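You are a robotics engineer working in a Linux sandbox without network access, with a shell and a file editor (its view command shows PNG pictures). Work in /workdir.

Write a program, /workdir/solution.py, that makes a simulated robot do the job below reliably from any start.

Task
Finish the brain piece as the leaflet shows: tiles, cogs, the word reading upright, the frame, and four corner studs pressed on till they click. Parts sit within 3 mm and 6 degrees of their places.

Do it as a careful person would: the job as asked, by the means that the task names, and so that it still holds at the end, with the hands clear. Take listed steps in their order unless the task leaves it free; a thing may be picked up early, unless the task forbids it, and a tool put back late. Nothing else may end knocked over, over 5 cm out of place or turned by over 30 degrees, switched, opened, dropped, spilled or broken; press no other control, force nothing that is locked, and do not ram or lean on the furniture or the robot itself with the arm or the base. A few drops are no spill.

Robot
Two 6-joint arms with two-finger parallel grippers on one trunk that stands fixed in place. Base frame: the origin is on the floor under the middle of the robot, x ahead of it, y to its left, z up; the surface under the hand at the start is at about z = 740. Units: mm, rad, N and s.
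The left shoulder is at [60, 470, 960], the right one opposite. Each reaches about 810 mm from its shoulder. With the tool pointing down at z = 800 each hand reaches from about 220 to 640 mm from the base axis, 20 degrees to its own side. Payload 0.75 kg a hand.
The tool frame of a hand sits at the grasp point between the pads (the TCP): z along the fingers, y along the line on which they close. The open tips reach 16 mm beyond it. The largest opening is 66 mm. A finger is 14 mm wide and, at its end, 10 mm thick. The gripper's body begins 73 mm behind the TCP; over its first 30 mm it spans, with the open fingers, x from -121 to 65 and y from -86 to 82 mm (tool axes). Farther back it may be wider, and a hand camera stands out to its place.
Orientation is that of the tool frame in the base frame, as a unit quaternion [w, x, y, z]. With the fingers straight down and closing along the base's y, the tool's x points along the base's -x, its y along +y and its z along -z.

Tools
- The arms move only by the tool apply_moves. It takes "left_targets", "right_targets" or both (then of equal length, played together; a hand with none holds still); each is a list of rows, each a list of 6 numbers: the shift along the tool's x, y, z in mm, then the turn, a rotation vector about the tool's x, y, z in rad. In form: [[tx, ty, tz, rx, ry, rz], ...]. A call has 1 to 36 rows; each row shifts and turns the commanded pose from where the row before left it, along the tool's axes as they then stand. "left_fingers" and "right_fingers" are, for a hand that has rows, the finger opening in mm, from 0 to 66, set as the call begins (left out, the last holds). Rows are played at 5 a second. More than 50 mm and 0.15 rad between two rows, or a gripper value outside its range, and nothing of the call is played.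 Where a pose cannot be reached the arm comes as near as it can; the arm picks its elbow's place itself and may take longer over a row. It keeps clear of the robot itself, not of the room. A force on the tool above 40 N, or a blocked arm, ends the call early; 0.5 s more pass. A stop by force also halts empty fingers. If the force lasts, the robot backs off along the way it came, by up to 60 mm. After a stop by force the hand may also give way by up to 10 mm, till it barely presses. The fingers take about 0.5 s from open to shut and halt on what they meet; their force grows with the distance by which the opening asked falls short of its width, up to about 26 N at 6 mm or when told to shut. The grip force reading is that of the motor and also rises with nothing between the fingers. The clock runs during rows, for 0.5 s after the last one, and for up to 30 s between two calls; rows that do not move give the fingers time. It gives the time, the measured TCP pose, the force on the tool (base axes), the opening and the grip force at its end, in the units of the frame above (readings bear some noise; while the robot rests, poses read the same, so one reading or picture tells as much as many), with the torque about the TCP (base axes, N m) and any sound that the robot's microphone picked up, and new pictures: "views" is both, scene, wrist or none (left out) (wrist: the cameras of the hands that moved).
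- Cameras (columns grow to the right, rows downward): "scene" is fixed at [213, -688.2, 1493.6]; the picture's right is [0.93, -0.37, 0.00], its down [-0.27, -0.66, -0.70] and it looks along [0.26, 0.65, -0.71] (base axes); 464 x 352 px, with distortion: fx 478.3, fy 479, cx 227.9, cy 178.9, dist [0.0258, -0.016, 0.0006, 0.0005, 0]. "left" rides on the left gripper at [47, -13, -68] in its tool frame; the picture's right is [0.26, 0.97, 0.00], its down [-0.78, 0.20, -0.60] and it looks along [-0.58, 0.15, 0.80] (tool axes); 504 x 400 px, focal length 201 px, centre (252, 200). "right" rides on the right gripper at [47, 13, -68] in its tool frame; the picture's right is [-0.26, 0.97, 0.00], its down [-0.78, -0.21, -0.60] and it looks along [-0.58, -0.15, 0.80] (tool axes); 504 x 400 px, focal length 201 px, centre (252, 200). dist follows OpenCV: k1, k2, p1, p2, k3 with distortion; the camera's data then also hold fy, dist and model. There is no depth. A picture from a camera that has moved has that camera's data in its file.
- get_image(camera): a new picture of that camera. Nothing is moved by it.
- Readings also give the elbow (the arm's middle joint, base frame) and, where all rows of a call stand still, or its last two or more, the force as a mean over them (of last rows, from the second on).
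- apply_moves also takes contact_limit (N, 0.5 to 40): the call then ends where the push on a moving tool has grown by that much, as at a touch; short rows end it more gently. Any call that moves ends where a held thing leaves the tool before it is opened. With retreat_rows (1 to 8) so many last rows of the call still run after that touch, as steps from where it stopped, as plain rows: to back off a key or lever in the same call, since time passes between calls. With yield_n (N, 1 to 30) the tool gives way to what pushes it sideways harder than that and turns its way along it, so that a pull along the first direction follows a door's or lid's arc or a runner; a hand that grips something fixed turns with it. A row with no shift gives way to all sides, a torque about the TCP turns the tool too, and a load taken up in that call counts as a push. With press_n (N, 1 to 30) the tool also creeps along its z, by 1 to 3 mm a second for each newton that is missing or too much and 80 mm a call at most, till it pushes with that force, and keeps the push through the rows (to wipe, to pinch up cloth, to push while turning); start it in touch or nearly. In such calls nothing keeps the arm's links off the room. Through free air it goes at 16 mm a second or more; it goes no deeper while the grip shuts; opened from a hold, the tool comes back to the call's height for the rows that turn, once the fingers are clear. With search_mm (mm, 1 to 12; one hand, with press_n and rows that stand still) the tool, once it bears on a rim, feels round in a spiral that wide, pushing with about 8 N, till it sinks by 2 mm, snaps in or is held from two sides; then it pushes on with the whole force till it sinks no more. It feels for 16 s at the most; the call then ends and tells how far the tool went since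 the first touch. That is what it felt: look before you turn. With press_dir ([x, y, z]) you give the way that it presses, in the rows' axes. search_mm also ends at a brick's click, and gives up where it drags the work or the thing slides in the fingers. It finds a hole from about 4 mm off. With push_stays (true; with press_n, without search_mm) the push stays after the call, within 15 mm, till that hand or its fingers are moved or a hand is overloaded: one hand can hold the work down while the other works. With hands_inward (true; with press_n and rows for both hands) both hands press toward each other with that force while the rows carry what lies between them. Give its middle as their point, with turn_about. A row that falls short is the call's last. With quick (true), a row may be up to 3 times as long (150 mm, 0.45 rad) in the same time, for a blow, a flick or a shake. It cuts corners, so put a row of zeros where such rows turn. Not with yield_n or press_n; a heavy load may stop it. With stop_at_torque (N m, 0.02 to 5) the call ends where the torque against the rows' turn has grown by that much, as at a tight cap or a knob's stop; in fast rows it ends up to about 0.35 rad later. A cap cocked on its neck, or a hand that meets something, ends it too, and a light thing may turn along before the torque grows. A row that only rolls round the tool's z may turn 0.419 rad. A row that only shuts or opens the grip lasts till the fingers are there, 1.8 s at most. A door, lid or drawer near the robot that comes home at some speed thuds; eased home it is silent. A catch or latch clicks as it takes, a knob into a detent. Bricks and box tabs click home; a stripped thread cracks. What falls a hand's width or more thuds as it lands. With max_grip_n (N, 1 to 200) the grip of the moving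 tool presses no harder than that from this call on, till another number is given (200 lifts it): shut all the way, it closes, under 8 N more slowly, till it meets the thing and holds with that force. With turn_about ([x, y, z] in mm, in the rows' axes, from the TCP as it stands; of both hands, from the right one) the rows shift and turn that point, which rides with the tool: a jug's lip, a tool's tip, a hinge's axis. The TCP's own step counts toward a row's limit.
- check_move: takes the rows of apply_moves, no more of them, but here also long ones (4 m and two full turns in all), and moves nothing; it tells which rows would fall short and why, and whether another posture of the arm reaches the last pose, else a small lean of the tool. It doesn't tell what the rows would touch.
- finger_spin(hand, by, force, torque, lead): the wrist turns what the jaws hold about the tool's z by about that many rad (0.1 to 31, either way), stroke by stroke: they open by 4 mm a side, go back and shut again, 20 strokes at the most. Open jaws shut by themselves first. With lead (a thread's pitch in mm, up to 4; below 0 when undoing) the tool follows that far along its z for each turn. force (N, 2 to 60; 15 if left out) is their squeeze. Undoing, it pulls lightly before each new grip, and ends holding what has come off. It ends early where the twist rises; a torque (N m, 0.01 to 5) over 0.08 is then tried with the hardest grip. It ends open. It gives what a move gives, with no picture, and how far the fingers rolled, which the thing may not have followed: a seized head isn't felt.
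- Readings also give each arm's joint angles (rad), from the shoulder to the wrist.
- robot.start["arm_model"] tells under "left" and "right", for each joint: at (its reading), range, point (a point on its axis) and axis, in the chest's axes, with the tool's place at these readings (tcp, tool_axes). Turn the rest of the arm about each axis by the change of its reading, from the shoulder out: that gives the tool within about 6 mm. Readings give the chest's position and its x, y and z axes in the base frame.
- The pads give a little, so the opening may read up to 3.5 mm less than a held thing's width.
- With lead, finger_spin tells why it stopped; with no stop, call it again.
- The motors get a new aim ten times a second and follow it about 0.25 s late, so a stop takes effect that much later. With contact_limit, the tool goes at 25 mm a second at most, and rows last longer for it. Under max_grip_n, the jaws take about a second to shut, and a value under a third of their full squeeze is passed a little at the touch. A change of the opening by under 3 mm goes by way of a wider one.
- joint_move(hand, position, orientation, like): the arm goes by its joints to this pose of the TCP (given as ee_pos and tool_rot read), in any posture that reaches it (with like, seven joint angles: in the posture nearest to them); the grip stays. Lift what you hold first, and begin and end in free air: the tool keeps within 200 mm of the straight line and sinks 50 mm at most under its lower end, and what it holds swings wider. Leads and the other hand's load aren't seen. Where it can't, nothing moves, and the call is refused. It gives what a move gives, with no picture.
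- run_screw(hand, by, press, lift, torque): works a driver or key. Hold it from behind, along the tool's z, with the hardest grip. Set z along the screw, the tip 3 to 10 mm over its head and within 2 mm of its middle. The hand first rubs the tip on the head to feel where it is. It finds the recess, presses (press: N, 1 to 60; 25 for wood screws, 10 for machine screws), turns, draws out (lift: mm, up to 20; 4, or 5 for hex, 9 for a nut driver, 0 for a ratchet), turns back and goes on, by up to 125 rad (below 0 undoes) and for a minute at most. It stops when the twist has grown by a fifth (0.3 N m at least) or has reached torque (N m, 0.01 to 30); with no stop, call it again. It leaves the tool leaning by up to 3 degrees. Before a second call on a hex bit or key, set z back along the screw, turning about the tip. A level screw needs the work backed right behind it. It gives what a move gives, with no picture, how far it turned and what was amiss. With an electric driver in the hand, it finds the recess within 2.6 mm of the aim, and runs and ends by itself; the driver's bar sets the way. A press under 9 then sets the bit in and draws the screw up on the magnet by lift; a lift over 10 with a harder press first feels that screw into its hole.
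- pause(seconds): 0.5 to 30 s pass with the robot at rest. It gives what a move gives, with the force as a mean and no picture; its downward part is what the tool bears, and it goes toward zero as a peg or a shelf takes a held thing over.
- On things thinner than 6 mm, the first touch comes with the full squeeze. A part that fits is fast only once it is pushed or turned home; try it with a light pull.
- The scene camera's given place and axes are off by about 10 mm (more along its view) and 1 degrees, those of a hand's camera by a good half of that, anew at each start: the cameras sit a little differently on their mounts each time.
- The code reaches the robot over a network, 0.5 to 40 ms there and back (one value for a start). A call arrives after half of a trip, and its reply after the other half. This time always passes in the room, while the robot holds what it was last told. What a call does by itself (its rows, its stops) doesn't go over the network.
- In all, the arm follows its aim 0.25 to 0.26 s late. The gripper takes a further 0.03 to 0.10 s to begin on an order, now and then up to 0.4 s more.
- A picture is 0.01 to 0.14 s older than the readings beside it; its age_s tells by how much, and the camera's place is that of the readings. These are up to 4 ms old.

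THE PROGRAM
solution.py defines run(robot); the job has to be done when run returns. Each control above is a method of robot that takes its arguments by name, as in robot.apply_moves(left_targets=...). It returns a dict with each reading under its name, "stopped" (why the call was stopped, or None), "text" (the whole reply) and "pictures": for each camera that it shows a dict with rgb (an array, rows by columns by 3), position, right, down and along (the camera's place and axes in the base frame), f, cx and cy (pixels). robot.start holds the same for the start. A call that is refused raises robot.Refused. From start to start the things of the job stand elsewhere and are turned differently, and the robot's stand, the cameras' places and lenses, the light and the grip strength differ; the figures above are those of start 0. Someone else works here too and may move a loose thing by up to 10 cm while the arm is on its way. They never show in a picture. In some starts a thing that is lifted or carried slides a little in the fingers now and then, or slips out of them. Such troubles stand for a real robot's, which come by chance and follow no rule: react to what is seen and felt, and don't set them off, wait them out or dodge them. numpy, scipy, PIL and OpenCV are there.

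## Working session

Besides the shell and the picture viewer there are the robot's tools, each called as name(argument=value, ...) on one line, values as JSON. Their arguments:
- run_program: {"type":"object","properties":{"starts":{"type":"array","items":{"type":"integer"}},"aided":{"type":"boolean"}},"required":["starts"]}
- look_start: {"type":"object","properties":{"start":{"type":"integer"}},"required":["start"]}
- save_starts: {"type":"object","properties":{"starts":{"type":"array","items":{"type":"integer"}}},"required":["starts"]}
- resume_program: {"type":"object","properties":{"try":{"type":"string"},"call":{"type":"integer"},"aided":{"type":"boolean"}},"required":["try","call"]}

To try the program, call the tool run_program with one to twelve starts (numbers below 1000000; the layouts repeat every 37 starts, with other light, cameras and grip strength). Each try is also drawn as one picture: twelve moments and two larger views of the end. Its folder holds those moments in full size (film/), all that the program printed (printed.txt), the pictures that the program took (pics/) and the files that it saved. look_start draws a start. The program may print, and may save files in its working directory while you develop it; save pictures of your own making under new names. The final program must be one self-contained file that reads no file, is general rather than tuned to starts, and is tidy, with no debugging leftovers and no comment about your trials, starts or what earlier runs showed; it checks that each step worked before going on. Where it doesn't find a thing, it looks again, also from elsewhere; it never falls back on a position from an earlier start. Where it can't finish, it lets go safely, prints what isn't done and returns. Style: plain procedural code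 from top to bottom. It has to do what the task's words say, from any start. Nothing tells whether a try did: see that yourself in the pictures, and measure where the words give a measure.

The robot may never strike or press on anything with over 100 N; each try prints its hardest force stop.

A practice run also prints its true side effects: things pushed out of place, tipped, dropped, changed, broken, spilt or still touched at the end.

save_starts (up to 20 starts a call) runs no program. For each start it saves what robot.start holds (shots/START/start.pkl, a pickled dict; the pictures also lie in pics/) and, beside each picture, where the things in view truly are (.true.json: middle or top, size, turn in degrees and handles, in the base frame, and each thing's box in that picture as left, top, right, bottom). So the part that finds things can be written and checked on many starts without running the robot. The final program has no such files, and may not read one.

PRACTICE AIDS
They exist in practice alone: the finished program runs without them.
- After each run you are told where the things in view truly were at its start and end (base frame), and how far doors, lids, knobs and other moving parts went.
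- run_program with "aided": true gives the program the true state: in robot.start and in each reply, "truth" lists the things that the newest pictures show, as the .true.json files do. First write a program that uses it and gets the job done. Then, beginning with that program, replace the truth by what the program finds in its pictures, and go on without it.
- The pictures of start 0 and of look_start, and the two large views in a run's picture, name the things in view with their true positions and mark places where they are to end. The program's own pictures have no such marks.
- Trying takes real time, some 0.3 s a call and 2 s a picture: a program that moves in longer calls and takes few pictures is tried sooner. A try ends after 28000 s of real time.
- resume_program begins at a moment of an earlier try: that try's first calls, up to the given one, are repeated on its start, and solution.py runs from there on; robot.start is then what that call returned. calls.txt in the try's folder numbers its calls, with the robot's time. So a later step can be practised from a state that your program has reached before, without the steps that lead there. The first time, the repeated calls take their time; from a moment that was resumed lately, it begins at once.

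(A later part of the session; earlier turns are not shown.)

View /workdir/dev/c.png

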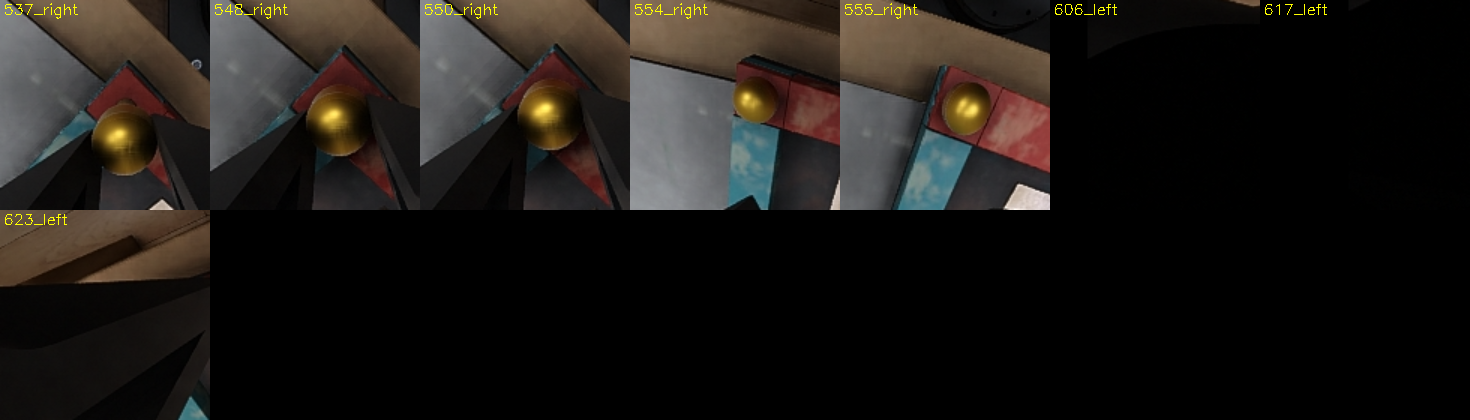

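View /workdir/dev/a.png

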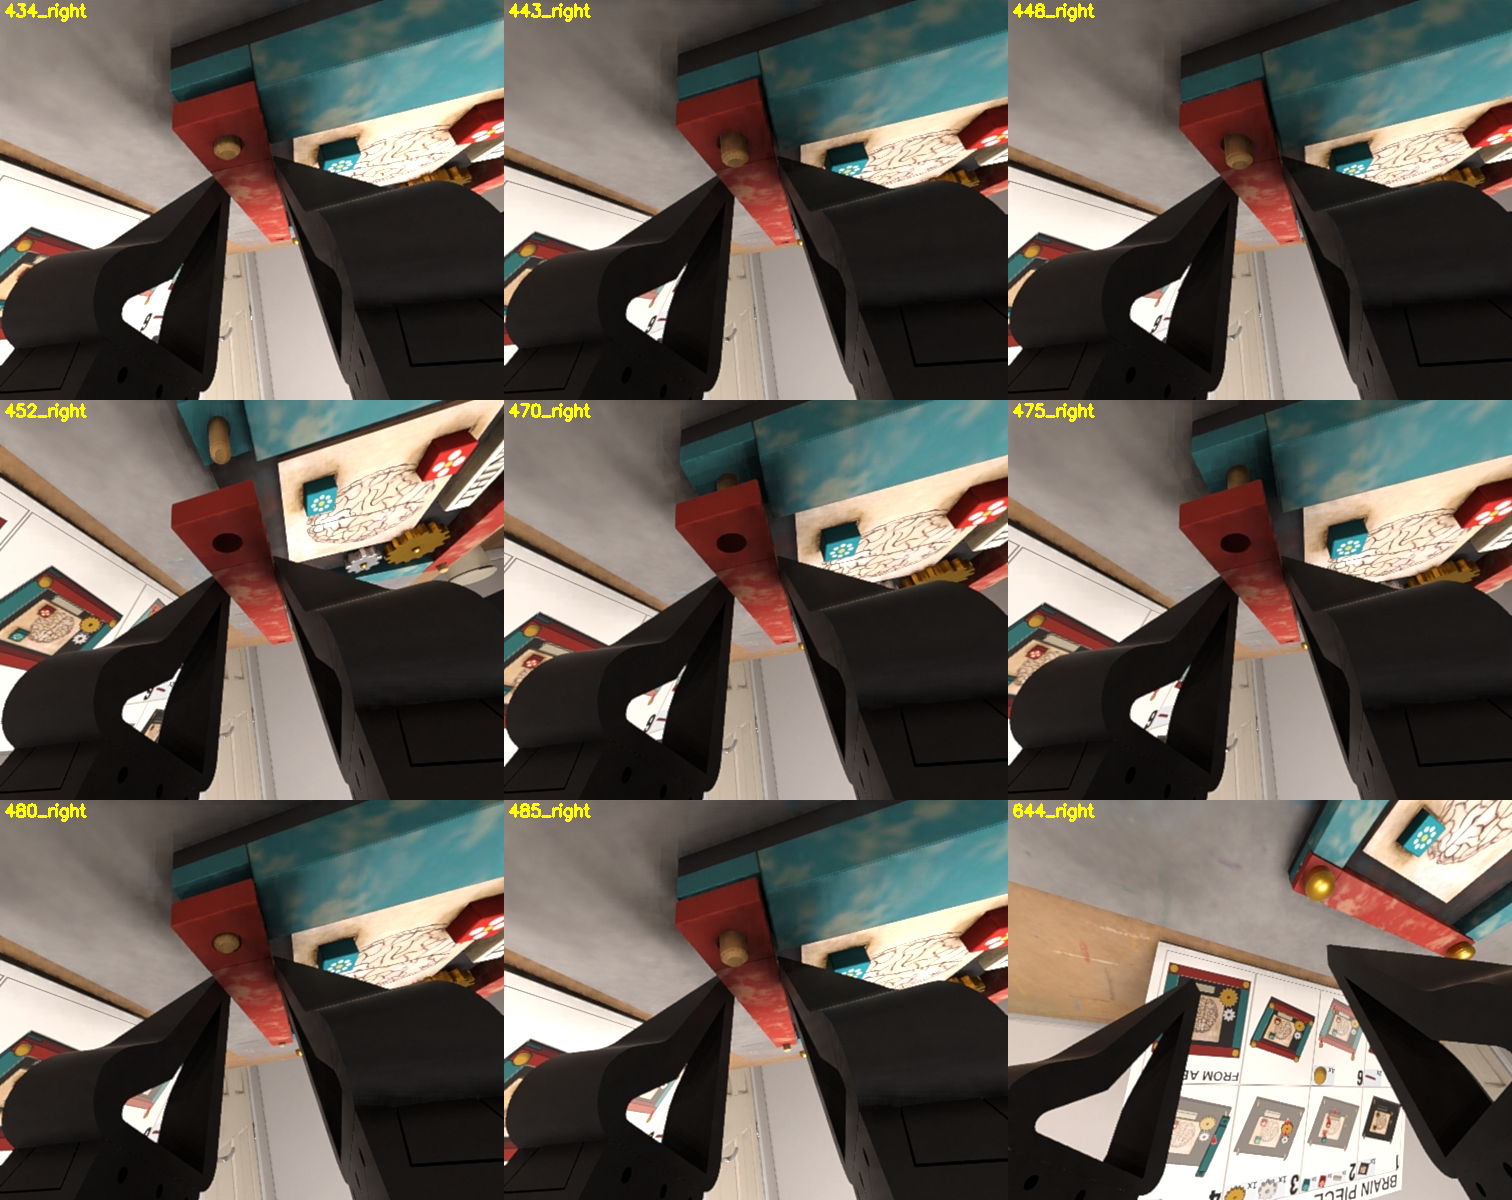

